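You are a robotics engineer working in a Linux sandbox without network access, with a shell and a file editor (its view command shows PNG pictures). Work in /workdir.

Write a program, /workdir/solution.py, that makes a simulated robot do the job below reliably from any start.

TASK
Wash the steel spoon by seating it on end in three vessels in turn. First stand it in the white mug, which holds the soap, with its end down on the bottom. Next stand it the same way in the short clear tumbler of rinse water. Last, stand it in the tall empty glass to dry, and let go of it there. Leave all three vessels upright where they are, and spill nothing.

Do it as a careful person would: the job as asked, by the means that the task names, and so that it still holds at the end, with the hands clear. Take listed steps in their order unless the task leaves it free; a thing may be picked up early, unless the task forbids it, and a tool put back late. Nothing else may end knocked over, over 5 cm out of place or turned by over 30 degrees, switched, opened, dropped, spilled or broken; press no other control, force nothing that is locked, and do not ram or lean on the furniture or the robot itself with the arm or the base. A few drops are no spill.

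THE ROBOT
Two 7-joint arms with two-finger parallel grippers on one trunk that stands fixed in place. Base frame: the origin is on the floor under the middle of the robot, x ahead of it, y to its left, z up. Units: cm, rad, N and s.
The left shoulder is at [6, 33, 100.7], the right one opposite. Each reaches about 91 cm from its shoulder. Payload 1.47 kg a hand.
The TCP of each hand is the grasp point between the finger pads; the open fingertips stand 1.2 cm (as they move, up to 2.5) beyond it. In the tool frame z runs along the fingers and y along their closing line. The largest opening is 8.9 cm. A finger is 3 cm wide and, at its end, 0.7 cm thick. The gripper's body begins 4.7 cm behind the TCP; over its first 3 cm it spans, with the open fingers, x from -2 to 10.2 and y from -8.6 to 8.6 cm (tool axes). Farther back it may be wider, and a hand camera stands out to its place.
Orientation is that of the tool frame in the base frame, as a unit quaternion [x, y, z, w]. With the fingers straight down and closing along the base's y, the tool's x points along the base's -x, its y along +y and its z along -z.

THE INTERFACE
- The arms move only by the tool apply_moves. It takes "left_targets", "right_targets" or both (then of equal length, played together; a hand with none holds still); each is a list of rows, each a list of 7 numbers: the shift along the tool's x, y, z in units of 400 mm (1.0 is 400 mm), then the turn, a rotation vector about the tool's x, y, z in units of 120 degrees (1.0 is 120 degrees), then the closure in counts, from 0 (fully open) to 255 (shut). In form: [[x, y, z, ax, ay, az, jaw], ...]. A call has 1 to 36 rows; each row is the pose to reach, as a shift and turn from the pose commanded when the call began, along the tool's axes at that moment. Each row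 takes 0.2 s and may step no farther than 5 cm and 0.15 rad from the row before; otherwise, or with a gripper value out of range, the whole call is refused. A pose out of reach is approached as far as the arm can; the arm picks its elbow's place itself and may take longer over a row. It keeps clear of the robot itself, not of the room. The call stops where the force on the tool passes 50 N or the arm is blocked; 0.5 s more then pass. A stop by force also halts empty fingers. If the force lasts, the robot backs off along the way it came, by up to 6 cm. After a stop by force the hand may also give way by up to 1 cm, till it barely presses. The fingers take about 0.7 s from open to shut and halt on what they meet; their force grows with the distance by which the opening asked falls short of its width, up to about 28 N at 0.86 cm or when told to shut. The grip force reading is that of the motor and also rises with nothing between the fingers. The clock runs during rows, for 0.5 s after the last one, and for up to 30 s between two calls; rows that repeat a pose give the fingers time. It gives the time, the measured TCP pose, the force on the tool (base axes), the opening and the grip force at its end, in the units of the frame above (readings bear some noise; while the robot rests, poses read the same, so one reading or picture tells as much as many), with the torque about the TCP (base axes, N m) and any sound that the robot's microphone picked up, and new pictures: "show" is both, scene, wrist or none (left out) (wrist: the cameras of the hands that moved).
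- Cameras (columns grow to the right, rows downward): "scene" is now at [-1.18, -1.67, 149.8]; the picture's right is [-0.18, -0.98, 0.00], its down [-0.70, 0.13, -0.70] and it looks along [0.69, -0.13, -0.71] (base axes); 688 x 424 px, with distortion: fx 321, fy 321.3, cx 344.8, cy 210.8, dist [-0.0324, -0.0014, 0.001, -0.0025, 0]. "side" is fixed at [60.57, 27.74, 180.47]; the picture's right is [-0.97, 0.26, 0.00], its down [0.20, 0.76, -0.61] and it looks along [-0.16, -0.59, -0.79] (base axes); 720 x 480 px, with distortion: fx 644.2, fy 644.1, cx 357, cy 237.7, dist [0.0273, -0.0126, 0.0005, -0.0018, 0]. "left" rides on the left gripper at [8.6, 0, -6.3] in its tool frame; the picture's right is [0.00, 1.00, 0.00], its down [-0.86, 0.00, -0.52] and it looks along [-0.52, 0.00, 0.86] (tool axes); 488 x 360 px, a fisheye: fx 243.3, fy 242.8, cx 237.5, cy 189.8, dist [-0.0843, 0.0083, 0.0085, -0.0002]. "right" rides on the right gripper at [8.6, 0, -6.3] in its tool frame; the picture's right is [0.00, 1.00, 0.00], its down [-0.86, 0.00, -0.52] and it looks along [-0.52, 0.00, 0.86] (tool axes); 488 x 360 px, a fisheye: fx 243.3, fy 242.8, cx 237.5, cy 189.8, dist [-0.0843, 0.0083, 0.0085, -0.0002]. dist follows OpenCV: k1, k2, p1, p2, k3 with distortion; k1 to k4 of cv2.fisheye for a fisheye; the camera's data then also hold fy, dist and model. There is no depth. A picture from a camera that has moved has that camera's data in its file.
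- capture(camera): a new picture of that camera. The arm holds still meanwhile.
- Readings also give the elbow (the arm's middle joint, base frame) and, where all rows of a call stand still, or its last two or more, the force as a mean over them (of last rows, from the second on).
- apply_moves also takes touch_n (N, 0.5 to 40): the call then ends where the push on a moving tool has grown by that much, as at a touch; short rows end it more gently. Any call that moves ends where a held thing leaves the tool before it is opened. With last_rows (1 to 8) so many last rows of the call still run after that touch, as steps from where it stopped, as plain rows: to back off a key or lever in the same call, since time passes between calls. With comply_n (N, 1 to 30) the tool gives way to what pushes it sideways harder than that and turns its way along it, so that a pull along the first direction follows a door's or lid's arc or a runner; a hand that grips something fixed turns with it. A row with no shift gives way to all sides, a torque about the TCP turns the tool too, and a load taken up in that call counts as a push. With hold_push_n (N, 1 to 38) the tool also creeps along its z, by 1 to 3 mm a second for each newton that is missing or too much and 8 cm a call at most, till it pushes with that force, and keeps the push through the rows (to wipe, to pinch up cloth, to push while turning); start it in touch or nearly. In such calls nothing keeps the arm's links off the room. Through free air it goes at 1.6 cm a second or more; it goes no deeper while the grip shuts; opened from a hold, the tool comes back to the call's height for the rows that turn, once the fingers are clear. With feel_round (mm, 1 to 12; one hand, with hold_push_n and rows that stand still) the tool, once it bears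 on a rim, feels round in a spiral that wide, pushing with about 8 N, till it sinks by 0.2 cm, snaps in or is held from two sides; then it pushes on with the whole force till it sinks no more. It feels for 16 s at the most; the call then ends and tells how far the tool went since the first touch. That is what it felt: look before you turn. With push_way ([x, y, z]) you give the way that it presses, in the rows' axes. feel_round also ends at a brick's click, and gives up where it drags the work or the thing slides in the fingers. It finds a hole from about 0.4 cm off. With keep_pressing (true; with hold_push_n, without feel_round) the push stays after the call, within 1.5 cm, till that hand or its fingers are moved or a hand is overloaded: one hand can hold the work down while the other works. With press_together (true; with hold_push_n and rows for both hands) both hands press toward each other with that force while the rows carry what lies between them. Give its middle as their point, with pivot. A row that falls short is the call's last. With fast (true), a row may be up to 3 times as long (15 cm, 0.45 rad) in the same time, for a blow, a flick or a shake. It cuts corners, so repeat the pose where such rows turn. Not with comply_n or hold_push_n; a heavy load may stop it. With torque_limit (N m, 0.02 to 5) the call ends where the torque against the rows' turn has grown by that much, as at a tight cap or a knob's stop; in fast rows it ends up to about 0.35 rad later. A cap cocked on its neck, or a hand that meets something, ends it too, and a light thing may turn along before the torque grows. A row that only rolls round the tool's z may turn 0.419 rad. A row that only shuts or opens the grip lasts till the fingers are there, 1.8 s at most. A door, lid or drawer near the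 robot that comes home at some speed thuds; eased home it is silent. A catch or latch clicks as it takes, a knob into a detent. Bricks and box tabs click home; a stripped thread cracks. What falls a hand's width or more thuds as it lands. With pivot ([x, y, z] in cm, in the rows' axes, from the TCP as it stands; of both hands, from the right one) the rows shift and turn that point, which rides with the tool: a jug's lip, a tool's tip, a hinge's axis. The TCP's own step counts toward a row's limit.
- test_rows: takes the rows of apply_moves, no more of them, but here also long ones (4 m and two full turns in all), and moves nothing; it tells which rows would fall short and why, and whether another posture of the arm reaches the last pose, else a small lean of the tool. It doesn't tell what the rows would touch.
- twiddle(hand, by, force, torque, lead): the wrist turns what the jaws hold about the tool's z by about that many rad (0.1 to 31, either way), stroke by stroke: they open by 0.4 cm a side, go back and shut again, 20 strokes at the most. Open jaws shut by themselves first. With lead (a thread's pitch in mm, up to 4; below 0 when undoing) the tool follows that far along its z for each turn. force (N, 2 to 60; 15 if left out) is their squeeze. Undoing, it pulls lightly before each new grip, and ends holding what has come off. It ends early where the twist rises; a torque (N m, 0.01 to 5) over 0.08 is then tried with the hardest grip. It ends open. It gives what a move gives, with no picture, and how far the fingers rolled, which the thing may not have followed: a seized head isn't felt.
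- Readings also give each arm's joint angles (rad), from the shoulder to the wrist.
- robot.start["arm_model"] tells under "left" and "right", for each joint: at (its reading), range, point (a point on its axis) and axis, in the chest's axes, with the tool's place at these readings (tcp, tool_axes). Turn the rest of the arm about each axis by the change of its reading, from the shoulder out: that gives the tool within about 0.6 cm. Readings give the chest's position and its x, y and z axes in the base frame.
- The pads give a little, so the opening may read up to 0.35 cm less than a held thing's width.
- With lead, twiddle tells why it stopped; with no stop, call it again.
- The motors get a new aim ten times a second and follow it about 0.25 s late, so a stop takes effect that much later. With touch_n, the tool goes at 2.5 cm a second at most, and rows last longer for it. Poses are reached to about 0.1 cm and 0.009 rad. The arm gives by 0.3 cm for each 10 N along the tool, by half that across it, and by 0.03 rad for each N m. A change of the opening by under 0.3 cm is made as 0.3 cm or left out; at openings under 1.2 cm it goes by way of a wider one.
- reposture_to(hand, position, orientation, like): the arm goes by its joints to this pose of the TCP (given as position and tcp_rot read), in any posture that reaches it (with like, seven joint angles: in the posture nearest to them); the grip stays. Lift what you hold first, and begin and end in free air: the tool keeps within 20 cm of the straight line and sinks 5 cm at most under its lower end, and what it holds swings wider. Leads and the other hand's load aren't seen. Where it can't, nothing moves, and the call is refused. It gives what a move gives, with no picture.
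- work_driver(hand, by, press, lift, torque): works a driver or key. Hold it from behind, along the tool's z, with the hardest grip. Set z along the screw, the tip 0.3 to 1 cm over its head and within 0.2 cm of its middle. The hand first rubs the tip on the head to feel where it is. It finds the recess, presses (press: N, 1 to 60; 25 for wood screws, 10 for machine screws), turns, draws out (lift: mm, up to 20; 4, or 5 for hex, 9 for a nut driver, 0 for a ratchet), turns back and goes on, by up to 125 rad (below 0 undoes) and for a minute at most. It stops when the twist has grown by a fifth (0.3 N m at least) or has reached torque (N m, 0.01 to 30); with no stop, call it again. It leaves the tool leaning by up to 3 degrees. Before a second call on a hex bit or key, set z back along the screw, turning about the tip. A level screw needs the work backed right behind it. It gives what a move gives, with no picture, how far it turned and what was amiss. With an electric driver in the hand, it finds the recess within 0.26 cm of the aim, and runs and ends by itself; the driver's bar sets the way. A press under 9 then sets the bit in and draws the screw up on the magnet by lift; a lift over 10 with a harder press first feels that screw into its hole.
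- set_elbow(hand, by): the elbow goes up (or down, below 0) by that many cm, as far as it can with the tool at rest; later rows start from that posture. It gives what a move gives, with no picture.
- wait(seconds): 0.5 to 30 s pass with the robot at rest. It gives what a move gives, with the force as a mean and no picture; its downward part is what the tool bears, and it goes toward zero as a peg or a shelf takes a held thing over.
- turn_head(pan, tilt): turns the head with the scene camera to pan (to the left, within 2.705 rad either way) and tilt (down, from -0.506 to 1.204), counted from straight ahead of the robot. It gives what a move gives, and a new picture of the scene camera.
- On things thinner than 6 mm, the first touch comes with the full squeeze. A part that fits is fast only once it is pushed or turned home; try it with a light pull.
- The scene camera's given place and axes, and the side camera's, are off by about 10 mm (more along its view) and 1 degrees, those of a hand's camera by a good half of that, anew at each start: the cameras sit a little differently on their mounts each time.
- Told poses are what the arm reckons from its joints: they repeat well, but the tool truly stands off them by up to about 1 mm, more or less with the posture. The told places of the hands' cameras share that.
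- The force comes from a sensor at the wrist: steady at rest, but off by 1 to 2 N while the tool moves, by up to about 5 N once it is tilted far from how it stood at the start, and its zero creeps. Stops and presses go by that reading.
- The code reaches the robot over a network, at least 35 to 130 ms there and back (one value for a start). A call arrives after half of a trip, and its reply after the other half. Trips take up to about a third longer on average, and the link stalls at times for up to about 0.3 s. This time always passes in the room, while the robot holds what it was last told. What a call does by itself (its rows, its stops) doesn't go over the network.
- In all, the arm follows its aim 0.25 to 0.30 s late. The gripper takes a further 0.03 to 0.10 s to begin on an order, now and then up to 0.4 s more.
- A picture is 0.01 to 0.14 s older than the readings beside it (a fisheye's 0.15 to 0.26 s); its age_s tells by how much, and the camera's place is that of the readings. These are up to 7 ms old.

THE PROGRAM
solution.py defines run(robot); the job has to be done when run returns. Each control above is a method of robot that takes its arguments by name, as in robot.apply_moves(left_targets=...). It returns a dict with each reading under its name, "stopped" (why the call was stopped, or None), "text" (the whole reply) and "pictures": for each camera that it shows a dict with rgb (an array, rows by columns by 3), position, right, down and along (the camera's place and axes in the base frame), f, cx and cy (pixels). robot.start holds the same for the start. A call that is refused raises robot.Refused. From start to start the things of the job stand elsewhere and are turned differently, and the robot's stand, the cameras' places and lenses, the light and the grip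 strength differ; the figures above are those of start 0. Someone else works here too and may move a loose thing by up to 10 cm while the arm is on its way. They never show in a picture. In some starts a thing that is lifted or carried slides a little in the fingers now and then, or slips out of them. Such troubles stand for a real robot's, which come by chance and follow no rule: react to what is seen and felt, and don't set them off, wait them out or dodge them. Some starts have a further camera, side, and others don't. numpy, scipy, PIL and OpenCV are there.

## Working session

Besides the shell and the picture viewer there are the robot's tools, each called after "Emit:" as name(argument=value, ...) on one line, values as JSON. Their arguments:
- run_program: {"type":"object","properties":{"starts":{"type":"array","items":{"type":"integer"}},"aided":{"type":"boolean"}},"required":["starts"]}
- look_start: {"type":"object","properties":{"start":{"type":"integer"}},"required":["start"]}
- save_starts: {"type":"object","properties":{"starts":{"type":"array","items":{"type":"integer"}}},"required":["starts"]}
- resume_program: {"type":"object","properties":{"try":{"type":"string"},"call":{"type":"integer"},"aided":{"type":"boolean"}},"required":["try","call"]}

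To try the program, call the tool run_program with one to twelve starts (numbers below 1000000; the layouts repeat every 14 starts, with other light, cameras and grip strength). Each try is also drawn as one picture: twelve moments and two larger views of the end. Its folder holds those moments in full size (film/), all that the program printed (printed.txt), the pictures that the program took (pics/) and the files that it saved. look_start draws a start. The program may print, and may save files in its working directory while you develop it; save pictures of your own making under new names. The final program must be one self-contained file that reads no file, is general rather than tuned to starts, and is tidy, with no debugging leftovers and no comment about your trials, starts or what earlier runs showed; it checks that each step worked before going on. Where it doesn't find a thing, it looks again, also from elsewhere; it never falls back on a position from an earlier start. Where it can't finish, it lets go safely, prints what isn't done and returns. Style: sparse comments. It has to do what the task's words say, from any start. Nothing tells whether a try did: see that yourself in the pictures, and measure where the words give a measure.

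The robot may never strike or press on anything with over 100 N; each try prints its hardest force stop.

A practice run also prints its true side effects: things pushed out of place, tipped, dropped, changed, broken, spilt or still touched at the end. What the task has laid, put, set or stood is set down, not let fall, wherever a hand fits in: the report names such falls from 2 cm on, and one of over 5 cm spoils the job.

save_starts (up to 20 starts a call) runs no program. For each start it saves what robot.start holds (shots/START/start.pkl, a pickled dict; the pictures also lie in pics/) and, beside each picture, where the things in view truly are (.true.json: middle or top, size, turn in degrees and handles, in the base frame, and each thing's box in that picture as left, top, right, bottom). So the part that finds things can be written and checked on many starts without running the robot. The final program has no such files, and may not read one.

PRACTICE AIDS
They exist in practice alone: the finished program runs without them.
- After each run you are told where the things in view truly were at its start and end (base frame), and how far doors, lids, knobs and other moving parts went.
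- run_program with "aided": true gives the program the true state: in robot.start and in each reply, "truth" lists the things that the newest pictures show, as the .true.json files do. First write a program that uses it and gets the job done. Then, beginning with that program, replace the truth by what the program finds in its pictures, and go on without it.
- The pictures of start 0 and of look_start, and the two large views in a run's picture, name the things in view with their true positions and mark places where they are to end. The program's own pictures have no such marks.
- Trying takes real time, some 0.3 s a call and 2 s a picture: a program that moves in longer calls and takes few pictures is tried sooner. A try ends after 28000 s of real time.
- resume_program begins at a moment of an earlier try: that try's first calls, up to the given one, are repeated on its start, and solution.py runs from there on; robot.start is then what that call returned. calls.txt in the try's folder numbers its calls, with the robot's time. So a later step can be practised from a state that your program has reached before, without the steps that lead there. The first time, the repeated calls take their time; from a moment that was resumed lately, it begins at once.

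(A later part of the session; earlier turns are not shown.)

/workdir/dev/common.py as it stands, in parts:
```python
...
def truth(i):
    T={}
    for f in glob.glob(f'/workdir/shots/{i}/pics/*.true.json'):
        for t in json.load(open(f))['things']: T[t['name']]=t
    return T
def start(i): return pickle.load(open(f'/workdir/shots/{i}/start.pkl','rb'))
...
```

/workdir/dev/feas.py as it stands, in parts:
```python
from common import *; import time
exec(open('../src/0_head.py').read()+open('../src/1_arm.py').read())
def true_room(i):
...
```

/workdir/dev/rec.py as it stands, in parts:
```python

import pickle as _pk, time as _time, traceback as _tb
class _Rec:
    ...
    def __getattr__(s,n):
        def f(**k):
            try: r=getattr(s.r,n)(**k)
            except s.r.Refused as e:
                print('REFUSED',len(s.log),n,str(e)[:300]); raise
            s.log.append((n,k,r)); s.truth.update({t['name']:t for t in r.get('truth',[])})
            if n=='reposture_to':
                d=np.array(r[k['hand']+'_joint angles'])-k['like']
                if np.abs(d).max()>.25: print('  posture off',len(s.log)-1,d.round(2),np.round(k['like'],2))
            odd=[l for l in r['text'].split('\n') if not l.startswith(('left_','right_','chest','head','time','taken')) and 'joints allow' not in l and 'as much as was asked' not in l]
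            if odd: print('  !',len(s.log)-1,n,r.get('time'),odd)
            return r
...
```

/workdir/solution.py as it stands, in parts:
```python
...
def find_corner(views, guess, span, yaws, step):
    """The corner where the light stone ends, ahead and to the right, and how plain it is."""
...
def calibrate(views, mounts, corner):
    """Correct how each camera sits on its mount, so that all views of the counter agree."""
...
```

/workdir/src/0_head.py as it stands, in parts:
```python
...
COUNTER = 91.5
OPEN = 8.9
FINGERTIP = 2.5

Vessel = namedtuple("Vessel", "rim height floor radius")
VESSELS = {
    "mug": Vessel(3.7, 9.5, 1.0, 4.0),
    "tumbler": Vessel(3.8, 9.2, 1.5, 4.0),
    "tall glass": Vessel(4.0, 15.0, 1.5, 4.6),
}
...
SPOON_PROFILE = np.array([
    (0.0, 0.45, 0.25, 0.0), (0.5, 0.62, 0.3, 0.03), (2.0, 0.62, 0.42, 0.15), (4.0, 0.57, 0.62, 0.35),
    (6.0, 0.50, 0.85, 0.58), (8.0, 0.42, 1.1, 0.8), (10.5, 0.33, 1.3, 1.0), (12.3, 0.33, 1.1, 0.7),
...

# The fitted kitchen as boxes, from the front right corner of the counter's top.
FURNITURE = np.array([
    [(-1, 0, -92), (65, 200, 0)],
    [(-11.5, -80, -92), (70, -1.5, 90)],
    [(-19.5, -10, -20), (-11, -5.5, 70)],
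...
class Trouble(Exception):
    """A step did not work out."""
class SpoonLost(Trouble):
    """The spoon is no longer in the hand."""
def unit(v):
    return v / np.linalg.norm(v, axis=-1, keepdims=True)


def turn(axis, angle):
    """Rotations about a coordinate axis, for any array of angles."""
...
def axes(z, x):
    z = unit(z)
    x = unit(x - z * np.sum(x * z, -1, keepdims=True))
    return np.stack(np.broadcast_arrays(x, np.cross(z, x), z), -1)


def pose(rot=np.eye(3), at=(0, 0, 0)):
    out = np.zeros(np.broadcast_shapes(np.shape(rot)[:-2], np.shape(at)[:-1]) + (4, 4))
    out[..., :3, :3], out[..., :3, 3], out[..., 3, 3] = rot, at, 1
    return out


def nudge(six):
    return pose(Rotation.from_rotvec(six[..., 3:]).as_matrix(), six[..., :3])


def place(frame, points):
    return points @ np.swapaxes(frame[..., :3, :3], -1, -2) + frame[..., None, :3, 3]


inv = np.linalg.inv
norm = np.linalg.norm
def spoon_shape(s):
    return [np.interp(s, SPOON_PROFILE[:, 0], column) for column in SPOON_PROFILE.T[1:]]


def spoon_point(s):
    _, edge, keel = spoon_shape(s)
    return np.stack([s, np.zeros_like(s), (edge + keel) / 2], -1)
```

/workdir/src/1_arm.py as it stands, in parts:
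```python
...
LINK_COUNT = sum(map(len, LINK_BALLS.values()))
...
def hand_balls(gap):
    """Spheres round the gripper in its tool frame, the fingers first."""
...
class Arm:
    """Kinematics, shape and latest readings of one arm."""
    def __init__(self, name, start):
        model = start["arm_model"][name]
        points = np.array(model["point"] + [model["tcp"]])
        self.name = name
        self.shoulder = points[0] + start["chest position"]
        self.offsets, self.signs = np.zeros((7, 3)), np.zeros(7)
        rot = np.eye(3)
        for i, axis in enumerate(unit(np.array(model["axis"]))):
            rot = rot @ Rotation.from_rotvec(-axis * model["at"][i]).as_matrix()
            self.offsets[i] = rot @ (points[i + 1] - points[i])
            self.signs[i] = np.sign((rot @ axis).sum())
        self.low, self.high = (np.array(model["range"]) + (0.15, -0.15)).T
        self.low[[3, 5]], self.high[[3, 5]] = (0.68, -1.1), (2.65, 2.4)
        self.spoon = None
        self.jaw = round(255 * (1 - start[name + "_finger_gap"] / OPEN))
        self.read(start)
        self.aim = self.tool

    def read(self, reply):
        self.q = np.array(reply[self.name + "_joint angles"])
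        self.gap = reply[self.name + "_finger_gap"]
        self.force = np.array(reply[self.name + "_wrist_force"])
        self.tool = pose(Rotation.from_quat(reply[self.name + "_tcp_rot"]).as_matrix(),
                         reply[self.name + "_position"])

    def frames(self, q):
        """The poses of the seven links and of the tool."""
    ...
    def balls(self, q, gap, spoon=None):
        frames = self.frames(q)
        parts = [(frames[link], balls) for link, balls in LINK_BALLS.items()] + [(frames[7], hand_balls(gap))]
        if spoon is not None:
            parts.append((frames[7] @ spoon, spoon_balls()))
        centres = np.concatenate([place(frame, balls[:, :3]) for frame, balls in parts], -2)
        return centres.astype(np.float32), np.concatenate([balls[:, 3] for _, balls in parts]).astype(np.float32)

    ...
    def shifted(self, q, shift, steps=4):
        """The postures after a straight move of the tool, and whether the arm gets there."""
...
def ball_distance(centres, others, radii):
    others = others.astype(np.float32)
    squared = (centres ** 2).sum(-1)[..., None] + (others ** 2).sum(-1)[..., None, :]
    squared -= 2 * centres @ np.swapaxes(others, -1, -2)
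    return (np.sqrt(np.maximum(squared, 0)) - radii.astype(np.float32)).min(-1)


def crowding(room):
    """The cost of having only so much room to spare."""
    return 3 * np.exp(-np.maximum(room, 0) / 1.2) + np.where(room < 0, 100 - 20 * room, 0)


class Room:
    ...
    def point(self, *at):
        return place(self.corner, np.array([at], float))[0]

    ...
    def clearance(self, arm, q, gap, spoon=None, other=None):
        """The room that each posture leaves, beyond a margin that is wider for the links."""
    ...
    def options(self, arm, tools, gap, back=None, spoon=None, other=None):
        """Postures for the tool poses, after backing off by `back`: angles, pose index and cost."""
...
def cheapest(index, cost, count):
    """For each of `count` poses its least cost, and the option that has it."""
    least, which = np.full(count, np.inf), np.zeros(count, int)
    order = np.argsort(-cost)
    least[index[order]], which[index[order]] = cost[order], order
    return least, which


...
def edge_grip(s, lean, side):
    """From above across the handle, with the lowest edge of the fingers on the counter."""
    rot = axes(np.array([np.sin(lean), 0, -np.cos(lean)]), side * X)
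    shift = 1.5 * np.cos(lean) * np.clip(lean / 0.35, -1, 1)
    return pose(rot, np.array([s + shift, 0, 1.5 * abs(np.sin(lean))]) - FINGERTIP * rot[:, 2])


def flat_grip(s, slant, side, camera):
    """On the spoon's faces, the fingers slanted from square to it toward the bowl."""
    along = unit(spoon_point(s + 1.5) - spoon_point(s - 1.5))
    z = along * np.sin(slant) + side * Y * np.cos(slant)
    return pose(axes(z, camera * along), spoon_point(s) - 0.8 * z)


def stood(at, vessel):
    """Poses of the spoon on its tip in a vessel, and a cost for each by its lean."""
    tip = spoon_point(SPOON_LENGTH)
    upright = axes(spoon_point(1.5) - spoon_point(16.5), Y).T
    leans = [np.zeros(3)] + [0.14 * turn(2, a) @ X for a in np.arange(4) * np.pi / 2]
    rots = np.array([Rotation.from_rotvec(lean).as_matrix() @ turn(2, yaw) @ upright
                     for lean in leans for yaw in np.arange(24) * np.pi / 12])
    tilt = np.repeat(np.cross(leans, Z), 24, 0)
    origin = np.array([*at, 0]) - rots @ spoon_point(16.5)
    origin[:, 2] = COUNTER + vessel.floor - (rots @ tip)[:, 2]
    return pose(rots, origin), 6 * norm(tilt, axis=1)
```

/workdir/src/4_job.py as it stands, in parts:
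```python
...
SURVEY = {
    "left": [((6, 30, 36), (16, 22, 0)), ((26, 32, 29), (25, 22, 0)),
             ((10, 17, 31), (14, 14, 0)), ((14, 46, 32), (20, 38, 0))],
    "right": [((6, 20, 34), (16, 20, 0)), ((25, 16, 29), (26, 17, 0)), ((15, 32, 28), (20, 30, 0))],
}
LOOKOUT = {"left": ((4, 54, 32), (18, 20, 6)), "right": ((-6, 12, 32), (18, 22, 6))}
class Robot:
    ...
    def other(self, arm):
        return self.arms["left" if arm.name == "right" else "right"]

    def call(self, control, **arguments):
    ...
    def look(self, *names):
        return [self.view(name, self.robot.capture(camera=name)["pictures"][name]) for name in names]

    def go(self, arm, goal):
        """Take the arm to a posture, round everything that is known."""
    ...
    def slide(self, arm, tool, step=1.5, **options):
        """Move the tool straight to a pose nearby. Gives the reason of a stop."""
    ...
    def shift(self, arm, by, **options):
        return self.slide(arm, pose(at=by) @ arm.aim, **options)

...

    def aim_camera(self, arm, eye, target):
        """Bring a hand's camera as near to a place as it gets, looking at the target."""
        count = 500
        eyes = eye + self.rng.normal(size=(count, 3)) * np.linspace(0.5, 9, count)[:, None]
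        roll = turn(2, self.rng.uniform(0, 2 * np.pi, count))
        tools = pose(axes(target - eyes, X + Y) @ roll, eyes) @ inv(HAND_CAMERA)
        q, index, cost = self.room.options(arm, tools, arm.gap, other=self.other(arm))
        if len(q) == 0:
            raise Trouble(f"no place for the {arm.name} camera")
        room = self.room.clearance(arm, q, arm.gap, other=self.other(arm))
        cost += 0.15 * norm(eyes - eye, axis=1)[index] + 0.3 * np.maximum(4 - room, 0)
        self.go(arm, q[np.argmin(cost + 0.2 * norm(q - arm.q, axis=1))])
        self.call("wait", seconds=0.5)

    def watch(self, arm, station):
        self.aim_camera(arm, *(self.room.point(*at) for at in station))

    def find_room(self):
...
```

View /workdir/dev/m0.png

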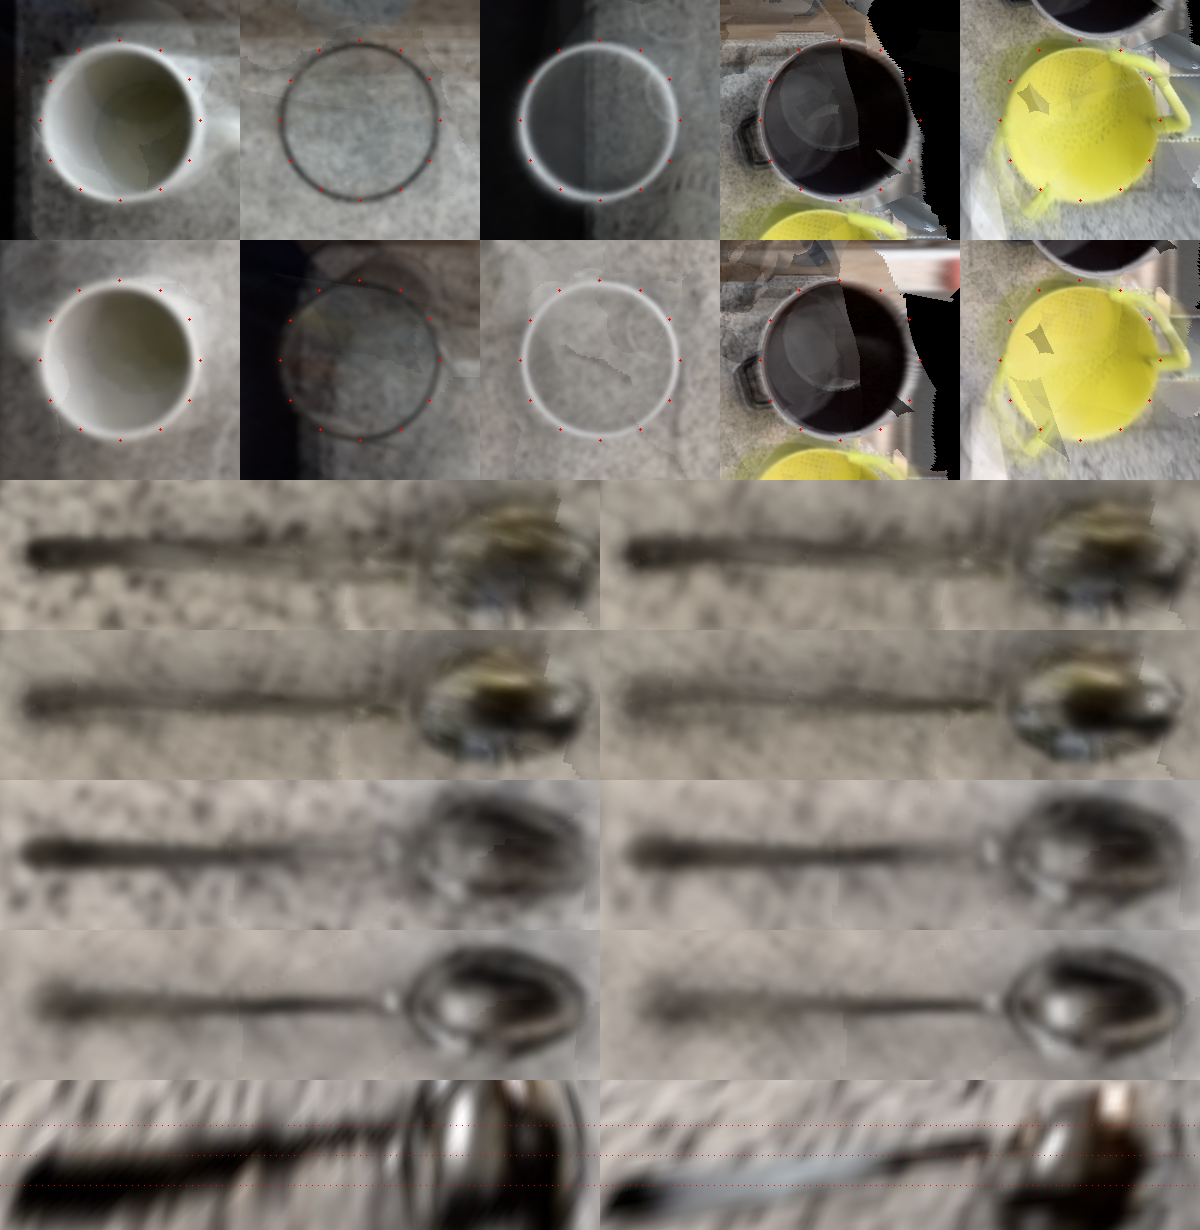

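```bash
cd /workdir/src; python3 - <<'E'
s=open('0_head.py').read()
a=s.index('    (0.0, 0.45'); b=s.index('\n\n# The fitted')
s=s[:a]+'''    (0.0, 0.42, 0.22, 0.0), (0.6, 0.62, 0.28, 0.04), (2.0, 0.62, 0.42, 0.17), (4.0, 0.56, 0.63, 0.37),
    (8.0, 0.42, 1.05, 0.77), (11.0, 0.3, 1.4, 1.1), (12.7, 0.33, 1.55, 1.25), (13.2, 0.9, 1.45, 0.95),
    (14.1, 1.55, 1.35, 0.35), (15.6, 1.93, 1.3, 0.0), (17.2, 1.65, 1.3, 0.25), (18.3, 1.0, 1.3, 0.7),
    (18.9, 0.2, 1.3, 1.15)])'''+s[b:]
s=s.replace('Vessel(3.7, 9.5','Vessel(3.8, 9.5').replace('Vessel(3.8, 9.2','Vessel(3.9, 9.2').replace('Vessel(4.0, 15','Vessel(3.85, 15')
s=s.replace('(70, -1.5, 90)','(70, -2, 90)')
open('0_head.py','w').write(s)
s=open('1_arm.py').read()
s=s.replace('''    along = unit(spoon_point(s + 1.5) - spoon_point(s - 1.5))
''','''    along = unit(np.array([3, 0, spoon_shape(s + 1.5)[1] - spoon_shape(s - 1.5)[1]]))
''')
s=s.replace('''def stood(at, vessel):''','''def grip_room(held, grip):
    """The room between the hand that holds the spoon and one that comes to take it."""
    holder, taker = hand_balls(PASSING_GAP - 0.8), hand_balls(PASSING_GAP)
    coming = place(grip @ pose(at=np.outer([0, -2, -4, -7], Z)), taker[:, :3])
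    leaving = place(held @ pose(at=np.outer([0, -3, -6], Z)), holder[:, :3])
    return min((ball_distance(coming, leaving[0], holder[:, 3]) - taker[:, 3]).min(),
               (ball_distance(leaving, coming[0], taker[:, 3]) - holder[:, 3]).min())


def stood(at, vessel):''')
open('1_arm.py','w').write(s)
s=open('0_head.py').read()
s=s.replace("FINGERTIP = 2.5\n","FINGERTIP = 2.5\nPICKING_GAP = 2.8\nPASSING_GAP = 3.4\nRELEASE_GAP = 4.0\n")
open('0_head.py','w').write(s)
E
cat > 5_wash.py <<'E'
class Washer(Robot):
    """The steps of the job."""

    def __init__(self, robot):
        super().__init__(robot)
        self.todo = list(VESSELS)
        self.lying = None

    @property
    def holder(self):
        return next((arm for arm in self.arms.values() if arm.spoon is not None), None)

    # choosing

    def dip_options(self, arm, name, grip, other=None):
        """The best spoon pose in a vessel, the posture above it and the cost."""
        vessel = VESSELS[name]
        spoons, lean = stood(self.room.vessels[name], vessel)
        gap = RELEASE_GAP if name == list(VESSELS)[-1] else 0.5
        q, index, cost = self.room.options(arm, spoons @ grip, gap, Z * hover(vessel), other=other)
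        if len(q) == 0:
            return None, None, np.inf
        best = np.argmin(cost + lean[index])
        return spoons[index[best]], q[best], cost[best] + lean[index[best]]

    def dipping_grips(self):
        """The grips on the handle's end with which each arm serves all vessels, and their costs."""
        grips = {name: [] for name in self.arms}
        for arm, slant, camera in product(self.arms.values(), (20, 30, 40, 50), (-1, 1)):
            pair = [flat_grip(1.6, np.radians(slant), side, camera) for side in (-1, 1)]
            cost = max(self.dip_options(arm, name, pair[0])[2] for name in self.todo)
            if np.isfinite(cost):
                grips[arm.name] += [(grip, cost + 0.015 * (50 - slant) + 0.3 * (camera < 0)) for grip in pair]
        if not any(grips.values()):
            raise Trouble("neither arm reaches all vessels")
        return grips

    @staticmethod
    def onward_cost(held, grips):
        return min([cost + crowding(grip_room(held, grip)) for grip, cost in grips], default=np.inf)

    def pick_plan(self, grips):
        picks = list(product((6.5, 7.5, 8.5, 9.5, 10.5), np.radians([-42, -33, -24, -12, 0, 12, 24, 33, 42]), (-1, 1)))
        tools = level(self.lying) @ np.array([edge_grip(*pick) for pick in picks])
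        held = inv(self.lying) @ tools
        plans = []
        for arm in self.arms.values():
            q, index, cost = self.room.options(arm, tools, PICKING_GAP, 8 * Z)
            least, which = cheapest(index, cost, len(tools))
            for i in np.nonzero(np.isfinite(least))[0]:
                onward = min(self.onward_cost(held[i], grips[self.other(arm).name]),
                             5 + 3 * (not grips[arm.name]) + self.onward_cost(held[i], BETWEEN_GRIPS))
                total = least[i] + onward + 0.25 * abs(picks[i][0] - 8.5) + 0.5 * abs(abs(picks[i][1]) - 0.3)
                plans.append((total, arm, tools[i], q[which[i]]))
        if not plans:
            raise Trouble("no hand can get at the spoon")
        dbg("pick", *min(plans, key=lambda plan: plan[0])[:1])
        return min(plans, key=lambda plan: plan[0])[1:]

    def meeting(self, giver, grips):
        """A grip for the other hand, and postures in which both meet above the counter."""
        taker, count = self.other(giver), 1500
        grips = [(grip, cost + crowding(grip_room(inv(giver.spoon), grip))) for grip, cost in grips]
        grips = sorted((g for g in grips if g[1] < 50), key=lambda g: g[1])[:4]
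        middle = self.rng.uniform((9, 10, 9), (28, 36, 26), (count, 3))
        rots = Rotation.random(count, self.rng).as_matrix()
        spoons = pose(rots, place(self.room.corner, middle) - rots @ spoon_point(10.0))
        tools = spoons @ inv(giver.spoon)
        q, index, cost = self.room.options(giver, tools, PASSING_GAP, spoon=giver.spoon)
        least, which = cheapest(index, cost, count)
        to_vessel = norm(place(self.room.corner, middle)[:, None, :2] - list(self.room.vessels.values()), axis=2)
        least += 0.06 * middle[:, 2] + 0.1 * np.maximum(11 - to_vessel.min(1), 0)
        least += 0.08 * np.maximum(16 - middle[:, 0], 0) + 0.4 * tools[:, 2, 2]
        top = np.argsort(least)[:min(150, np.isfinite(least).sum())]
        plans = []
        for grip, extra in grips if len(top) else []:
            reach = spoons[top] @ grip
            q_taker, index, cost = self.room.options(taker, reach, PASSING_GAP, -STANDOFF * reach[:, :3, 2])
            cost += least[top][index] + extra
            plans += [(cost[k], grip, q[which[top[index[k]]]], q_taker[k]) for k in np.argsort(cost)[:150]]
        if not plans:
            return None
        cost, grip, q_giver, q_taker = (np.array(column) for column in zip(*plans))
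        gone, leaves = giver.shifted(q_giver, -STANDOFF * giver.frames(q_giver)[7][:, :3, 2])
        near, _ = taker.shifted(q_taker, STANDOFF * taker.frames(q_taker)[7][:, :3, 2])
        room = self.room.clearance(giver, gone, PASSING_GAP)
        for pair in ((q_giver, q_taker), (q_giver, near), (gone, near)):
            (first, radii), (second, _) = giver.balls(pair[0], PASSING_GAP), taker.balls(pair[1], PASSING_GAP)
            for a, b in ((first, second), (second, first)):
                room = np.minimum(room, (ball_distance(a, b, radii) - radii)[:, :LINK_COUNT].min(1) - 3)
        cost += crowding(np.where(leaves, room, -1))
        best = np.argmin(cost)
        dbg("meeting", cost[best], place(inv(self.room.corner) @ giver.frames(q_giver[best])[7] @ giver.spoon, spoon_point(np.array([0, 18.9]))).ravel())
        return (grip[best], q_giver[best], q_taker[best]) if cost[best] < 50 else None

    # doing

    def check_hold(self, arm):
        if arm.gap < 0.06:
            raise SpoonLost("the fingers are empty")

    def pick_up(self):
        arm, tool, q = self.pick_plan(self.dipping_grips())
        dbg("picker", arm.name, (inv(self.lying) @ tool)[:3, 2:].T.ravel())
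        self.stand_by(self.other(arm))
        self.grip(arm, PICKING_GAP)
        self.go(arm, q)
        grip = inv(level(self.lying)) @ tool
        if not self.spoon_still_there():
            return
        tool = level(self.lying) @ grip
        self.slide(arm, pose(at=8 * Z) @ tool)
        if not self.slide(arm, pose(at=0.6 * Z) @ tool, step=0.5, touch_n=4):
            self.slide(arm, pose(at=-0.6 * Z) @ tool, step=0.08, touch_n=2.5)
        height = arm.tool[2, 3] - tool[2, 3]
        dbg("touched", height)
        if height < 0.4:
            self.shift(arm, 0.06 * Z)
            self.grip(arm, 0)
            if 0.2 < arm.gap < 1.8:
                arm.spoon = inv(arm.tool) @ self.lying
            else:
                self.grip(arm, PICKING_GAP)
        dbg("gap", arm.gap)
        self.lying = None
        self.slide(arm, pose(at=8 * Z) @ tool, step=0.6)
        if arm.spoon is None:
            raise Trouble("the fingers missed the spoon")
        self.check_hold(arm)

    def hand_over(self, giver, grip, q_giver, q_taker):
        taker = self.other(giver)
        self.grip(taker, PASSING_GAP)
        self.make_way(taker, giver, q_giver)
        self.go(giver, q_giver)
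        self.go(taker, q_taker)
        self.see_held(giver)
        if grip_room(inv(giver.spoon), grip) < -0.3:
            raise Trouble("the spoon has shifted in the fingers")
        tool = giver.tool @ giver.spoon @ grip
        self.slide(taker, tool @ pose(at=-5 * Z))
        if not self.slide(taker, tool, step=0.5, touch_n=4):
            self.grip(taker, 1.5, 0)
        dbg("taken", taker.gap, giver.gap, taker.force, (inv(tool) @ taker.tool)[:3, 3])
        if not 0.06 < taker.gap < 1.8:
            self.grip(taker, PASSING_GAP)
            self.shift(taker, -STANDOFF * taker.tool[:3, 2])
            raise Trouble("the second hand missed the spoon")
        taker.spoon, giver.spoon = inv(taker.tool) @ giver.tool @ giver.spoon, None
        self.grip(giver, PASSING_GAP - 0.8)
        self.shift(giver, -STANDOFF * giver.tool[:3, 2], step=1.0)
        self.check_hold(taker)

    def regrip(self):
        """Pass the spoon on: to a grip for dipping if there is one, else to a grip in between."""
        giver, grips = self.holder, self.dipping_grips()
        between = [(grip, cost + min(self.onward_cost(grip, grips[giver.name]), 20)) for grip, cost in BETWEEN_GRIPS]
        for choice in (grips[self.other(giver).name],) * 2 + (between,):
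            plan = self.meeting(giver, choice)
            if plan:
                return self.hand_over(giver, *plan)
        raise Trouble("the hands cannot meet")

    def make_way(self, arm, mover, goal):
        """Send an arm to where it watches the counter, clear of the other's goal."""
        self.watch(arm, LOOKOUT[arm.name], avoid=mover.balls(goal, mover.gap, mover.spoon))

    def stand_by(self, arm):
        self.watch(arm, LOOKOUT[arm.name])

    def dip(self, name):
        """Lower the spoon into a vessel until its tip bears on the bottom."""
        arm, vessel = self.holder, VESSELS[name]
        spoon, q, cost = self.dip_options(arm, name, inv(arm.spoon))
        dbg("dip", name, cost, q)
        self.make_way(self.other(arm), arm, q)
        self.go(arm, q)
        before = self.room.vessels[name]
        if not self.vessel_still_there(name, self.see_held(arm)):
            return
        tool = pose(at=(*(self.room.vessels[name] - before), 0)) @ spoon @ inv(arm.spoon)
        above = pose(at=hover(vessel) * Z) @ tool
        self.slide(arm, above)
        touched = (self.slide(arm, pose(at=1.5 * Z) @ tool, step=0.45, touch_n=2.0)
                   or self.slide(arm, pose(at=-1.5 * Z) @ tool, step=0.12, touch_n=1.5))
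        height = arm.tool[2, 3] - tool[2, 3]
        dbg("bottom", height, touched[:20], arm.force)
        if touched and height < 0.9:
            self.call("wait", seconds=2.0)
            self.report()
            self.check_hold(arm)
            self.todo.remove(name)
            if not self.todo:
                return self.let_go(arm)
        self.slide(arm, above, step=1.0)

    def let_go(self, arm):
        arm.spoon = None
        self.grip(arm, *np.linspace(0.8, RELEASE_GAP, 8))
        self.shift(arm, 4 * Z - 3 * arm.tool[:3, 2], step=0.5)
        self.shift(arm, 6 * Z)

    def wash(self):
        self.find_room()
        self.survey()
        for _ in range(14):
            try:
                arm = self.holder
                if not self.todo:
                    break
                if arm is None:
                    self.find_things()
                    self.pick_up()
                elif (inv(arm.spoon)[0, 3] > 3.5
                      or self.dip_options(arm, self.todo[0], inv(arm.spoon))[0] is None):
                    self.regrip()
                else:
                    self.dip(self.todo[0])
            except SpoonLost as trouble:
                print(trouble)
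                for arm in self.arms.values():
                    arm.spoon = None
            except Trouble as trouble:
                print(trouble)
        for arm in self.arms.values():
            self.stand_by(arm)
        self.look("left", "right", "scene")
        print("left to do:", self.todo)


def run(robot):
    Washer(robot).wash()
E
cat >> 1_arm.py <<'E'
def hover(vessel):
    return vessel.height - vessel.floor + 2.5


def level(spoon):
    """The frame on the counter under a lying spoon."""
    return pose(axes(Z, spoon[:3, 0]), (*place(spoon, spoon_point(np.array([8.0])))[0, :2], COUNTER)) @ pose(at=-8 * X)


BETWEEN_GRIPS = [(flat_grip(s, slant, side, camera), 0.5 * (s > 13))
                 for s, slant, side, camera in product((6.5, 8.0, 10.0, 16.0), (0, -0.6), (-1, 1), (-1, 1))]


E
python3 - <<'E'
s=open('0_head.py').read()
s=s.replace("RELEASE_GAP = 4.0\n","RELEASE_GAP = 4.0\nSTANDOFF = 8.0\n"); open('0_head.py','w').write(s)
s=open('4_job.py').read()
s=s.replace("def aim_camera(self, arm, eye, target):","def aim_camera(self, arm, eye, target, avoid=None):")
s=s.replace('''        cost += 0.15 * norm(eyes''','''        if avoid is not None:
            centres, radii = arm.balls(q, arm.gap)
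            cost += crowding((ball_distance(centres[:, ::2], *avoid) - radii[::2]).min(1) - 6)
        cost += 0.15 * norm(eyes''')
s=s.replace('''    def watch(self, arm, station):
        self.aim_camera(arm, *(self.room.point(*at) for at in station))''','''    def watch(self, arm, station, avoid=None):
        self.aim_camera(arm, *(self.room.point(*at) for at in station), avoid)''')
open('4_job.py','w').write(s)
E
cd ../dev; cat > aided.py <<'E'

class Washer(Washer):
    def survey(self):
        V=[]
        for h in ('left','right'):
            for s in SURVEY[h]+[LOOKOUT[h]]:
                self.watch(self.arms[h],s); V+=self.look(h)
        V+=self.look('scene'); calibrate(V,self.mounts,self.room.corner)
        self.room.corner,_=find_corner(V[:-1],self.room.corner,5,np.linspace(-.08,.08,17),.25)
    def find_things(self):
        self.look('scene','left','right'); T=self.robot.truth; R=self.room; R.clutter=[]
        for n in VESSELS:
            c=np.array(T[n]['centre'][:2]); a=np.radians(T[n]['yaw']); d=np.array([np.cos(a),np.sin(a)])
            if n=='mug': c=c-1.85*d; R.clutter.append((*(c+5.7*d),2,1,9))
            R.vessels[n]=c
        for x,y,r,f,t in ((55.6,19.5,12.4,0,10.6),(59.6,6.2,4.5,7.5,10),(80.3,16.5,13,0,14),(81.2,-28,3.3,0,21),(88,-12,2.5,0,10)): R.clutter.append((*R.point(x-42,y+38,0)[:2],r,f,t))
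        self.lying=pose(turn(2,np.radians(T['spoon']['yaw'])),[*T['spoon']['centre'][:2],91.5])@pose(at=(-9.45,0,0))
    def spoon_still_there(self):
        old=self.lying; self.find_things(); return norm(old-self.lying)<1
    def vessel_still_there(self,name,views):
        old=self.room.vessels[name]; T=self.robot.truth[name]; a=np.radians(T['yaw'])
        self.room.vessels[name]=np.array(T['centre'][:2])-(name=='mug')*1.85*np.array([np.cos(a),np.sin(a)]); return norm(old-self.room.vessels[name])<1
    def see_held(self,arm):
        self.call('wait',seconds=.5); V=self.look('scene','left','right'); self.check_hold(arm); self.tell(arm); note('held',arm=arm.name,spoon=arm.spoon); return V
    def tell(self,arm):
        t=self.robot.truth['spoon']; dbg('truth in model',place(inv(arm.tool@arm.spoon),np.array([t['centre'],t['handles'][0]])).ravel()-[9.45,0,.9,6.85,0,.8],t['foot_top_z'],arm.gap)
    def report(self):
        self.look('scene',self.other(self.holder).name); self.tell(self.holder)
E
cat ../src/[0-9]_*.py aided.py rec.py > ../solution.py
cat > dry.py <<'E'
# kinematic stand-in, to catch plain errors before a real try
import sys; from common import *
src=open('../solution.py').read(); exec(src[:src.index('import pickle as _pk')])
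def dbg(*a): print(*[np.round(x,2) if isinstance(x,(np.ndarray,float,np.floating)) else x for x in a])
def note(*a,**k): pass
np.set_printoptions(suppress=True,linewidth=200)
class Sim:
    class Refused(Exception): pass
    def __init__(s,i):
        s.start=start(i); s.r=dict(s.start); s.truth=truth(i); s.A={h:Arm(h,s.start) for h in ('left','right')}; s.n=0
    def put(s,h,q):
        T=s.A[h].frames(np.array(q))[7]; s.r.update({h+'_joint angles':list(q),h+'_position':T[:3,3],h+'_tcp_rot':Rotation.from_matrix(T[:3,:3]).as_quat(),'stopped':None}); s.A[h].read(s.r); s.n+=1
    def reposture_to(s,hand,like,**k): s.put(hand,like); return s.r
    def wait(s,**k): s.r['stopped']=None; return s.r
    turn_head=wait
    def capture(s,camera): return s.start
    def apply_moves(s,touch_n=None,**k):
        (key,rows),=k.items(); h=key.split('_')[0]; a=s.A[h]; row=np.array(rows[-1],float); stop=touch_n in (1.5,2.5)
        T=a.tool@nudge(np.r_[row[:3]*40,row[3:6]*np.radians(120)]*(.5 if stop else 1))
        q,ok=a.shifted(a.q[None],T[:3,3]-a.tool[:3,3]); s.put(h,q[0]); s.r[h+'_finger_gap']=max(.3,8.9*(1-row[6]/255)); s.r['stopped']='touch' if stop else None
        if not ok[0]: print('SHORT',q)
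        return s.r
Washer.survey=lambda s:None; Washer.tell=lambda *a:None; Washer.look=lambda *a:[]
import time
for i in map(int,sys.argv[1:]):
    t=time.time(); S=Sim(i); print('=====',i); run(S); print(S.n,time.time()-t)
E
python3 dry.py 0 3 8
```

```text
===== 0
pick 3.73
picker left [ 0.54 -0.   -0.84  7.4  -0.    2.91]
touched -0.0
gap 0.3
meeting 3.69 [15.24 23.98 28.15 21.22 29.26 10.98]
taken 0.3 0.3 [0. 0. 0.] [-0. -0. -0.]
dip mug 0.28 [-0.18 -0.44  0.61  2.03 -0.81  1.35 -1.51]
bottom -0.0 touch [0. 0. 0.]
dip tumbler 0.07 [-0.14 -0.28  0.93  1.85 -0.83  1.44 -1.44]
bottom 0.0 touch [0. 0. 0.]
dip tall glass 0.91 [-0.12 -0.13  0.31  1.76 -0.83  0.78 -1.99]
bottom -0.0 touch [0. 0. 0.]
left to do: []
60 20.32082986831665
===== 3
pick 4.8
picker left [-0.54 -0.   -0.84  8.6   0.    2.91]
touched -0.0
gap 0.3
meeting 5.87 [14.07 11.41 33.98 16.81 20.96 17.87]
taken 0.3 0.3 [0. 0. 0.] [-0.  0. -0.]
dip mug 0.81 [ 1.49  1.34 -1.97  1.35  0.54  1.11  0.91]
bottom -0.0 touch [0. 0. 0.]
dip tumbler 0.21 [ 1.65  0.93 -1.46  1.26 -0.    0.76  1.09]
bottom -0.0 touch [0. 0. 0.]
dip tall glass 1.76 [ 1.03  0.91 -1.13  0.95  0.26  0.34  0.62]
bottom -0.0 touch [0. 0. 0.]
left to do: []
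58 18.50835871696472
===== 8
pick 4.42
picker left [-0.41  0.   -0.91  8.15 -0.    2.89]
SHORT [[ 0.592  0.543  0.143  0.374 -0.094  2.225 -2.485]]
touched -0.0
gap 0.3
meeting 4.17 [13.22 30.37 27.37 28.57 38.89 20.28]
taken 0.3 0.3 [0. 0. 0.] [-0. -0.  0.]
dip mug 0.51 [-2.2  -0.86  1.46  1.02  0.27  1.79 -2.08]
bottom -0.0 touch [0. 0. 0.]
dip tumbler 0.09 [-1.76 -0.88  1.38  1.11  0.26  1.83 -2.04]
bottom -0.0 touch [0. 0. 0.]
dip tall glass 1.23 [-2.43 -0.38  2.48  1.03 -0.09  1.18 -2.74]
bottom -0.0 touch [0. 0. 0.]
left to do: []
60 18.787306547164917
```

Emit:
run_program(starts=[1,3,9,10], aided=true)

```text
start 1: the program ran to its end; ended at 250 s after 155 calls; force stops 0; side effects: spoon is still touched; picture: runs/006_start1/film.png
truly, at the start (base frame, cm): spoon middle [62.0, -9.0, 92.4], turned 180.0 degrees; mug middle [48.6, -31.1, 96.2], turned 97.0 degrees; tumbler middle [54.5, -17.5, 96.1], turned -70.0 degrees; tall glass middle [64.2, -36.8, 99.0], turned 179.0 degrees; black pot middle [55.6, 14.5, 96.8], turned -163.0 degrees
truly, at the end (base frame, cm): spoon middle [49.0, -24.0, 121.2], turned 21.0 degrees; mug middle [48.6, -31.1, 96.2], turned 96.0 degrees; tumbler middle [54.5, -17.5, 96.1], turned -70.0 degrees; tall glass middle [64.2, -36.8, 99.0], turned 179.0 degrees; black pot middle [55.6, 14.5, 96.8], turned -163.0 degrees; lid middle [81.2, -33.0, 111.7], turned -158.0 degrees; colander middle [80.3, 11.5, 98.5], turned -148.0 degrees; dressing bottle middle [81.2, -33.0, 101.9], turned -158.0 degrees; dishwasher program dial middle [44.5, -5.0, 79.5], turned to 0.0 degrees (shut 0.0, open 240.0); lid middle [88.0, -17.0, 100.9], turned 180.0 degrees
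truly, parts that move: dishwasher program dial turns from 0 (shut) to 240 (open) degrees: 0 at the start, 0 to 0 on the way, 0 at the end
  posture off 31 [ 0.5  -0.32  0.19  0.05 -0.35 -0.45  0.26] [ 1.39  1.48 -2.65  1.94  1.15  2.08  1.45]
neither arm reaches all vessels
neither arm reaches all vessels
neither arm reaches all vessels
neither arm reaches all vessels
neither arm reaches all vessels
neither arm reaches all vessels
left to do: ['tumbler', 'tall glass']
real 412 cpu 40

start 3: the program ran to its end; ended at 211 s after 136 calls; force stops 0; side effects: none; picture: runs/006_start3/film.png
truly, at the start (base frame, cm): spoon middle [82.3, 14.1, 92.4], turned -173.0 degrees; mug middle [67.7, -9.8, 96.2], turned -5.0 degrees; tumbler middle [64.2, 10.2, 96.1], turned -94.0 degrees; tall glass middle [82.8, 2.4, 99.0], turned 53.0 degrees; freezer door middle [51.3, -49.9, 143.8], turned to 0.0 degrees (shut 0.0, open 78.0)
truly, at the end (base frame, cm): spoon middle [83.0, 4.0, 101.8], turned -89.0 degrees; mug middle [67.7, -9.8, 96.2], turned -5.0 degrees; tumbler middle [64.2, 10.2, 96.1], turned -94.0 degrees; tall glass middle [82.8, 2.4, 99.0], turned 53.0 degrees; black pot middle [70.6, 44.5, 96.8], turned -163.0 degrees; dishwasher program dial middle [59.5, 25.0, 79.5], turned to 0.0 degrees (shut 0.0, open 240.0); colander middle [95.3, 41.5, 98.5], turned -148.0 degrees; lid middle [96.2, -3.0, 111.7], turned -158.0 degrees; dressing bottle middle [96.2, -3.0, 101.9], turned -158.0 degrees
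truly, parts that move: freezer door turns from 0 (shut) to 78 (open) degrees: 0 at the start, 0 to 0 on the way, 0 at the end; dishwasher program dial turns from 0 (shut) to 240 (open) degrees: 0 at the start, 0 to 0 on the way, 0 at the end; dishwasher start button slides from 0 (shut) to 2 (open) mm: -0 at the start, -0 to -0 on the way, -0 at the end
REFUSED 58 reposture_to it found no way there; nothing moved
REFUSED 76 reposture_to it found no way there; nothing moved
REFUSED 76 reposture_to it found no way there; nothing moved
left to do: []
real 356 cpu 28

start 9: the program ran to its end; ended at 381 s after 252 calls; force stops 0; side effects: spoon is still touched; picture: runs/006_start9/film.png
truly, at the start (base frame, cm): spoon middle [71.7, -9.7, 92.4], turned 0.0 degrees; mug middle [49.5, -34.9, 96.2], turned 72.0 degrees; tumbler middle [56.2, -20.8, 96.1], turned -136.0 degrees; tall glass middle [63.5, -34.1, 99.0], turned 121.0 degrees; black pot middle [55.6, 14.5, 96.8], turned -163.0 degrees
truly, at the end (base frame, cm): spoon middle [50.7, -0.6, 120.0], turned -159.0 degrees; mug middle [49.5, -34.9, 96.2], turned 72.0 degrees; tumbler middle [56.2, -20.8, 96.1], turned -136.0 degrees; tall glass middle [63.5, -34.1, 99.0], turned 121.0 degrees; black pot middle [55.6, 14.5, 96.8], turned -163.0 degrees; lid middle [81.2, -33.0, 111.7], turned -158.0 degrees; colander middle [80.3, 11.5, 98.5], turned -148.0 degrees; dishwasher program dial middle [44.5, -5.0, 79.5], turned to 0.0 degrees (shut 0.0, open 240.0); dishwasher power button middle [45.4, 1.0, 78.9], slid to -0.0 (shut 0.0, open 0.2); dressing bottle middle [81.2, -33.0, 101.9], turned -158.0 degrees
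truly, parts that move: dishwasher program dial turns from 0 (shut) to 240 (open) degrees: 0 at the start, 0 to 0 on the way, 0 at the end; dishwasher power button slides from 0 (shut) to 2 (open) mm: -0 at the start, -0 to -0 on the way, -0 at the end
g moved
REFUSED 57 reposture_to it found no way there; nothing moved
REFUSED 57 reposture_to it found no way there; nothing moved
REFUSED 57 reposture_to it found no way there; nothing moved
the left arm cannot go there
REFUSED 60 reposture_to it found no way there; nothing moved
REFUSED 60 reposture_to it found no way there; nothing moved
REFUSED 60 reposture_to it found no way there; nothing moved
REFUSED 60 reposture_to it found no way there; nothing moved
the left arm cannot go there
the second hand missed the spoon
the second hand missed the spoon
the second hand missed the spoon
the second hand missed the spoon
the second hand missed the spoon
the second hand missed the spoon
the second hand missed the spoon
the second hand missed the spoon
the second hand missed the spoon
the second hand missed the spoon
the second hand missed the spoon
left to do: ['mug', 'tumbler', 'tall glass']
real 589 cpu 84

start 10: the program ran to its end; ended at 199 s after 129 calls; force stops 0; side effects: none; picture: runs/006_start10/film.png
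truly, at the start (base frame, cm): spoon middle [66.0, -5.1, 92.4], turned 2.0 degrees; mug middle [53.7, -24.6, 96.2], turned -106.0 degrees; tumbler middle [50.5, -6.5, 96.1], turned 88.0 degrees; tall glass middle [73.8, -16.7, 99.0], turned 146.0 degrees; black pot middle [60.6, 19.5, 96.8], turned -163.0 degrees
truly, at the end (base frame, cm): spoon middle [74.3, -18.3, 101.8], turned 112.0 degrees; mug middle [53.7, -24.6, 96.2], turned -106.0 degrees; tumbler middle [50.5, -6.5, 96.1], turned 88.0 degrees; tall glass middle [73.8, -16.7, 99.0], turned 146.0 degrees; black pot middle [60.6, 19.5, 96.8], turned -163.0 degrees; lid middle [86.2, -28.0, 111.7], turned -158.0 degrees; colander middle [85.3, 16.5, 98.5], turned -148.0 degrees; dishwasher start button middle [50.4, -28.0, 78.9], slid to -0.0 (shut 0.0, open 0.2); dishwasher program dial middle [49.5, 0.0, 79.5], turned to 0.0 degrees (shut 0.0, open 240.0); dishwasher power button middle [50.4, 6.0, 78.9], slid to -0.0 (shut 0.0, open 0.2); dressing bottle middle [86.2, -28.0, 101.9], turned -158.0 degrees
truly, parts that move: dishwasher program dial turns from 0 (shut) to 240 (open) degrees: 0 at the start, 0 to 0 on the way, 0 at the end; dishwasher power button slides from 0 (shut) to 2 (open) mm: -0 at the start, -0 to -0 on the way, -0 at the end; dishwasher start button slides from 0 (shut) to 2 (open) mm: -0 at the start, -0 to -0 on the way, -0 at the end; upper light switch turns from 0 (shut) to 36 (open) degrees: 36 at the start, 36 to 36 on the way, 36 at the end
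  posture off 72 [ 0.29  0.34  0.15  0.03 -0.38 -0.36  0.11] [-1.46 -1.08  0.9   1.67  1.38  1.71  1.29]
left to do: []
real 370 cpu 29
```

```bash
cd /workdir; for f in runs/006*/out.txt; do echo $f; cut -c1-230 $f | head -40; done
```

```text
runs/006_start1/out.txt
  posture off 31 [ 0.5  -0.32  0.19  0.05 -0.35 -0.45  0.26] [ 1.39  1.48 -2.65  1.94  1.15  2.08  1.45]
[37] pick 5.81
[37] picker left [-0.41  0.   -0.91  6.15  0.    2.89]
[51] touched 0.02
[53] gap 0.69
[54] meeting 5.21 [13.18 26.47 20.16 25.81 40.57 20.03]
[66] truth in model [-5.54 -0.13 -0.18 -5.55 -0.11 -0.3 ] [109.6, 114.0] 0.69
[69] taken 0.28 0.69 [-5.8  3.1  0.7] [-0.02  0.44  0.16]
[71] dip mug 0.28 [ 1.85  0.67 -2.04  1.65 -0.05  1.55  1.07]
[81] truth in model [-5.53 -0.36 -0.08 -5.53 -0.48  0.02] [108.9, 128.0] 0.24
[84] bottom -1.56  [-0.3 -0.4 -0.6]
[85] dip mug 0.03 [ 1.85  0.67 -2.04  1.65 -0.05  1.55  1.07]
[94] truth in model [-5.53 -0.85 -0.14 -5.54 -0.71  0.12] [108.9, 128.0] 0.24
[97] bottom -1.5  [-0.1 -0.2 -0.7]
[98] dip mug 0.03 [ 1.85  0.67 -2.04  1.65 -0.05  1.55  1.07]
[107] truth in model [-5.43 -1.12 -0.11 -5.54 -0.95  0.05] [108.8, 128.0] 0.24
[109] bottom 2.82 stopped in row 21 (r [-0.3 -0.4 -0.3]
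[110] dip mug 0.03 [ 1.85  0.67 -2.04  1.65 -0.05  1.55  1.07]
[119] truth in model [-5.65 -3.05 -0.13 -5.55 -2.28  0.1 ] [109.0, 128.3] 0.2
[122] bottom 1.43 stopped in row 4 (ri [-0.2 -0.2 -0.5]
[123] dip mug 0.03 [ 1.85  0.67 -2.04  1.65 -0.05  1.55  1.07]
[132] truth in model [-5.93 -3.88 -0.14 -5.73 -2.89  0.04] [109.4, 128.4] 0.24
[135] bottom -1.52 stopped in row 26 (r [-0.9 -0.4 -0.3]
[138] truth in model [-5.96 -3.97 -0.02 -5.76 -2.96  0.07] [97.0, 115.9] 0.24
[139] dip tumbler 0.06 [ 1.94  0.59 -1.82  1.54 -0.03  1.39  0.93]
[148] truth in model [-6.03 -4.16 -0.09 -5.83 -3.09  0.01] [109.3, 128.2] 0.15
neither arm reaches all vessels
neither arm reaches all vessels
neither arm reaches all vessels
neither arm reaches all vessels
neither arm reaches all vessels
neither arm reaches all vessels
left to do: ['tumbler', 'tall glass']
runs/006_start10/out.txt
[36] pick 3.81
[36] picker left [ 0.41  0.   -0.91  8.85  0.    2.89]
[48] touched 0.01
[50] gap 0.8
[51] meeting 3.55 [17.   30.38 31.8  26.5  31.54 15.47]
[65] truth in model [-0.01 -0.05 -0.47 -0.01 -0.07  0.15] [106.2, 124.3] 0.8
[68] taken 0.36 0.8 [ 1.8 -2.2  0.5] [ 0.02 -0.38  0.08]
[70] dip mug 0.49 [-0.66 -0.66  0.59  2.17  0.87  0.81  2.51]
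  posture off 72 [ 0.29  0.34  0.15  0.03 -0.38 -0.36  0.11] [-1.46 -1.08  0.9   1.67  1.38  1.71  1.29]
[80] truth in model [ 0.02 -0.04 -0.12  0.03 -0.01 -0.21] [103.4, 122.4] 0.36
[83] bottom -0.29 stopped in row 18 (r [ 0.  -0.1  0.8]
[86] truth in model [-0.03 -0.06 -0.15 -0.03 -0.04 -0.23] [92.2, 111.1] 0.36
[87] dip tumbler 0.1 [-0.31 -0.49  0.56  2.08  0.91  0.85  2.3 ]
[96] truth in model [-0.02 -0.05 -0.2  -0.02  0.01 -0.26] [103.2, 122.1] 0.36
[99] bottom 0.07 stopped in row 14 (r [-0.2 -0.3  0.7]
[102] truth in model [ 0.42  0.09  0.08  0.33  0.09 -0.05] [92.6, 111.6] 0.36
[103] dip tall glass 1.17 [ 0.67  0.34 -0.71  1.2   0.73  0.96  2.52]
[112] truth in model [ 0.42  0.07  0.08  0.32  0.17 -0.08] [108.5, 127.5] 0.36
[115] bottom 0.05 stopped in row 15 (r [-0.1 -0.3  1. ]
[118] truth in model [ 0.41  0.09  0.06  0.31  0.14 -0.01] [92.6, 111.6] 0.36
left to do: []
runs/006_start3/out.txt
[36] pick 4.72
[36] picker left [-0.54 -0.   -0.84 10.6   0.    2.91]
[48] touched 0.01
[50] gap 0.7
[51] meeting 4.98 [ 9.22 28.81 14.67 17.06 40.01 27.77]
REFUSED 58 reposture_to it found no way there; nothing moved
[67] truth in model [ 0.02 -0.07 -0.08 -0.03 -0.04  0.08] [104.3, 120.8] 0.7
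[70] taken 0.32 0.7 [2.9 0.7 1.3] [ 0.03  0.45 -0.03]
[72] dip mug 0.84 [ 1.23  0.54 -0.76  1.23 -0.87  1.32 -1.66]
REFUSED 76 reposture_to it found no way there; nothing moved
REFUSED 76 reposture_to it found no way there; nothing moved
[83] truth in model [ 0.05  0.01  0.09 -0.04 -0.06 -0.12] [103.4, 122.4] 0.35
[86] bottom -0.3 stopped in row 18 (r [-0.4  0.8  2.4]
[89] truth in model [ 0.04 -0.1   0.11 -0.05 -0.09 -0.03] [92.1, 111.1] 0.35
[90] dip tumbler 0.1 [ 1.31  0.61 -0.68  1.13 -0.82  1.   -1.8 ]
[99] truth in model [ 0.08 -0.06  0.07 -0.01 -0.02 -0.14] [103.1, 122.1] 0.35
[102] bottom -0.29 stopped in row 17 (r [-0.2  1.2  2.2]
[105] truth in model [ 0.06 -0.09  0.04 -0.04 -0.04 -0.07] [92.6, 111.6] 0.35
[106] dip tall glass 1.86 [ 0.93  0.82 -0.87  0.89 -0.25  0.4  -2.33]
[115] truth in model [ 0.03 -0.06  0.02  0.   -0.08 -0.16] [108.7, 128.1] 0.35
[118] bottom -0.25 stopped in row 18 (r [0.3 1.9 2.1]
[121] truth in model [ 0.   -0.04  0.03 -0.02 -0.09 -0.07] [92.4, 111.7] 0.35
left to do: []
runs/006_start9/out.txt
[39] pick 3.08
[39] picker left [ 0.54  0.   -0.84  8.4   0.    2.91]
[50] touched 0.04
[52] gap 0.81
[53] meeting 3.74 [16.43 25.38 27.11 19.58 32.45  9.83]
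REFUSED 57 reposture_to it found no way there; nothing moved
REFUSED 57 reposture_to it found no way there; nothing moved
REFUSED 57 reposture_to it found no way there; nothing moved
REFUSED 57 reposture_to it found no way there; nothing moved
the left arm cannot go there
[56] meeting 3.47 [18.59 29.22 28.19 15.78 32.75  9.8 ]
REFUSED 60 reposture_to it found no way there; nothing moved
REFUSED 60 reposture_to it found no way there; nothing moved
REFUSED 60 reposture_to it found no way there; nothing moved
REFUSED 60 reposture_to it found no way there; nothing moved
the left arm cannot go there
[59] meeting 3.6 [14.68 38.55 17.88 31.95 30.86 16.81]
[69] truth in model [-0.71 -0.1  -0.65 -0.58 -0.14  0.05] [104.1, 113.2] 0.76
[71] taken 3.39 0.76 [ 0.1  0.  -2.2] [-0.12 -0.07 -3.08]
the second hand missed the spoon
[73] meeting 3.47 [16.75 35.02 19.13 35.17 34.14 14.85]
[85] truth in model [-0.72 -0.11 -0.68 -0.68 -0.11  0.17] [102.6, 114.3] 0.76
[87] taken 3.39 0.76 [ 0.  -0.7  1.1] [-0.03 -0.08 -2.23]
the second hand missed the spoon
[89] meeting 4.1 [19.97 22.5  25.74 26.5  21.19  8.01]
[100] truth in model [-0.68 -0.11 -0.69 -0.65 -0.09  0.24] [100.3, 117.9] 0.76
[102] taken 3.39 0.76 [ 0.4  0.2 -1.8] [ 0.01 -0.04 -2.7 ]
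the second hand missed the spoon
[104] meeting 4.11 [19.88 31.18 32.27 26.64 28.61 14.77]
[116] truth in model [-0.67 -0.09 -0.63 -0.67 -0.09  0.22] [107.6, 124.0] 0.76
[118] taken 3.39 0.76 [-1.8 -0.4 -2.2] [-0.08 -0.01 -1.9 ]
the second hand missed the spoon
[120] meeting 3.55 [20.34 25.35 27.14 27.63 28.18  9.9 ]
[131] truth in model [-0.75 -0.09 -0.64 -0.64 -0.1   0.17] [101.7, 119.9] 0.76
[133] taken 3.39 0.76 [-1.6 -0.5 -2.3] [-0.07 -0.   -2.14]
the second hand missed the spoon
[135] meeting 3.73 [11.52 33.65 22.07 27.85 35.98 12.77]
[148] truth in model [-0.75 -0.09 -0.62 -0.71 -0.07  0.13] [101.2, 116.9] 0.73
[150] taken 3.39 0.76 [-0.5 -1.   1.7] [-0.01 -0.05 -2.26]
the second hand missed the spoon
```

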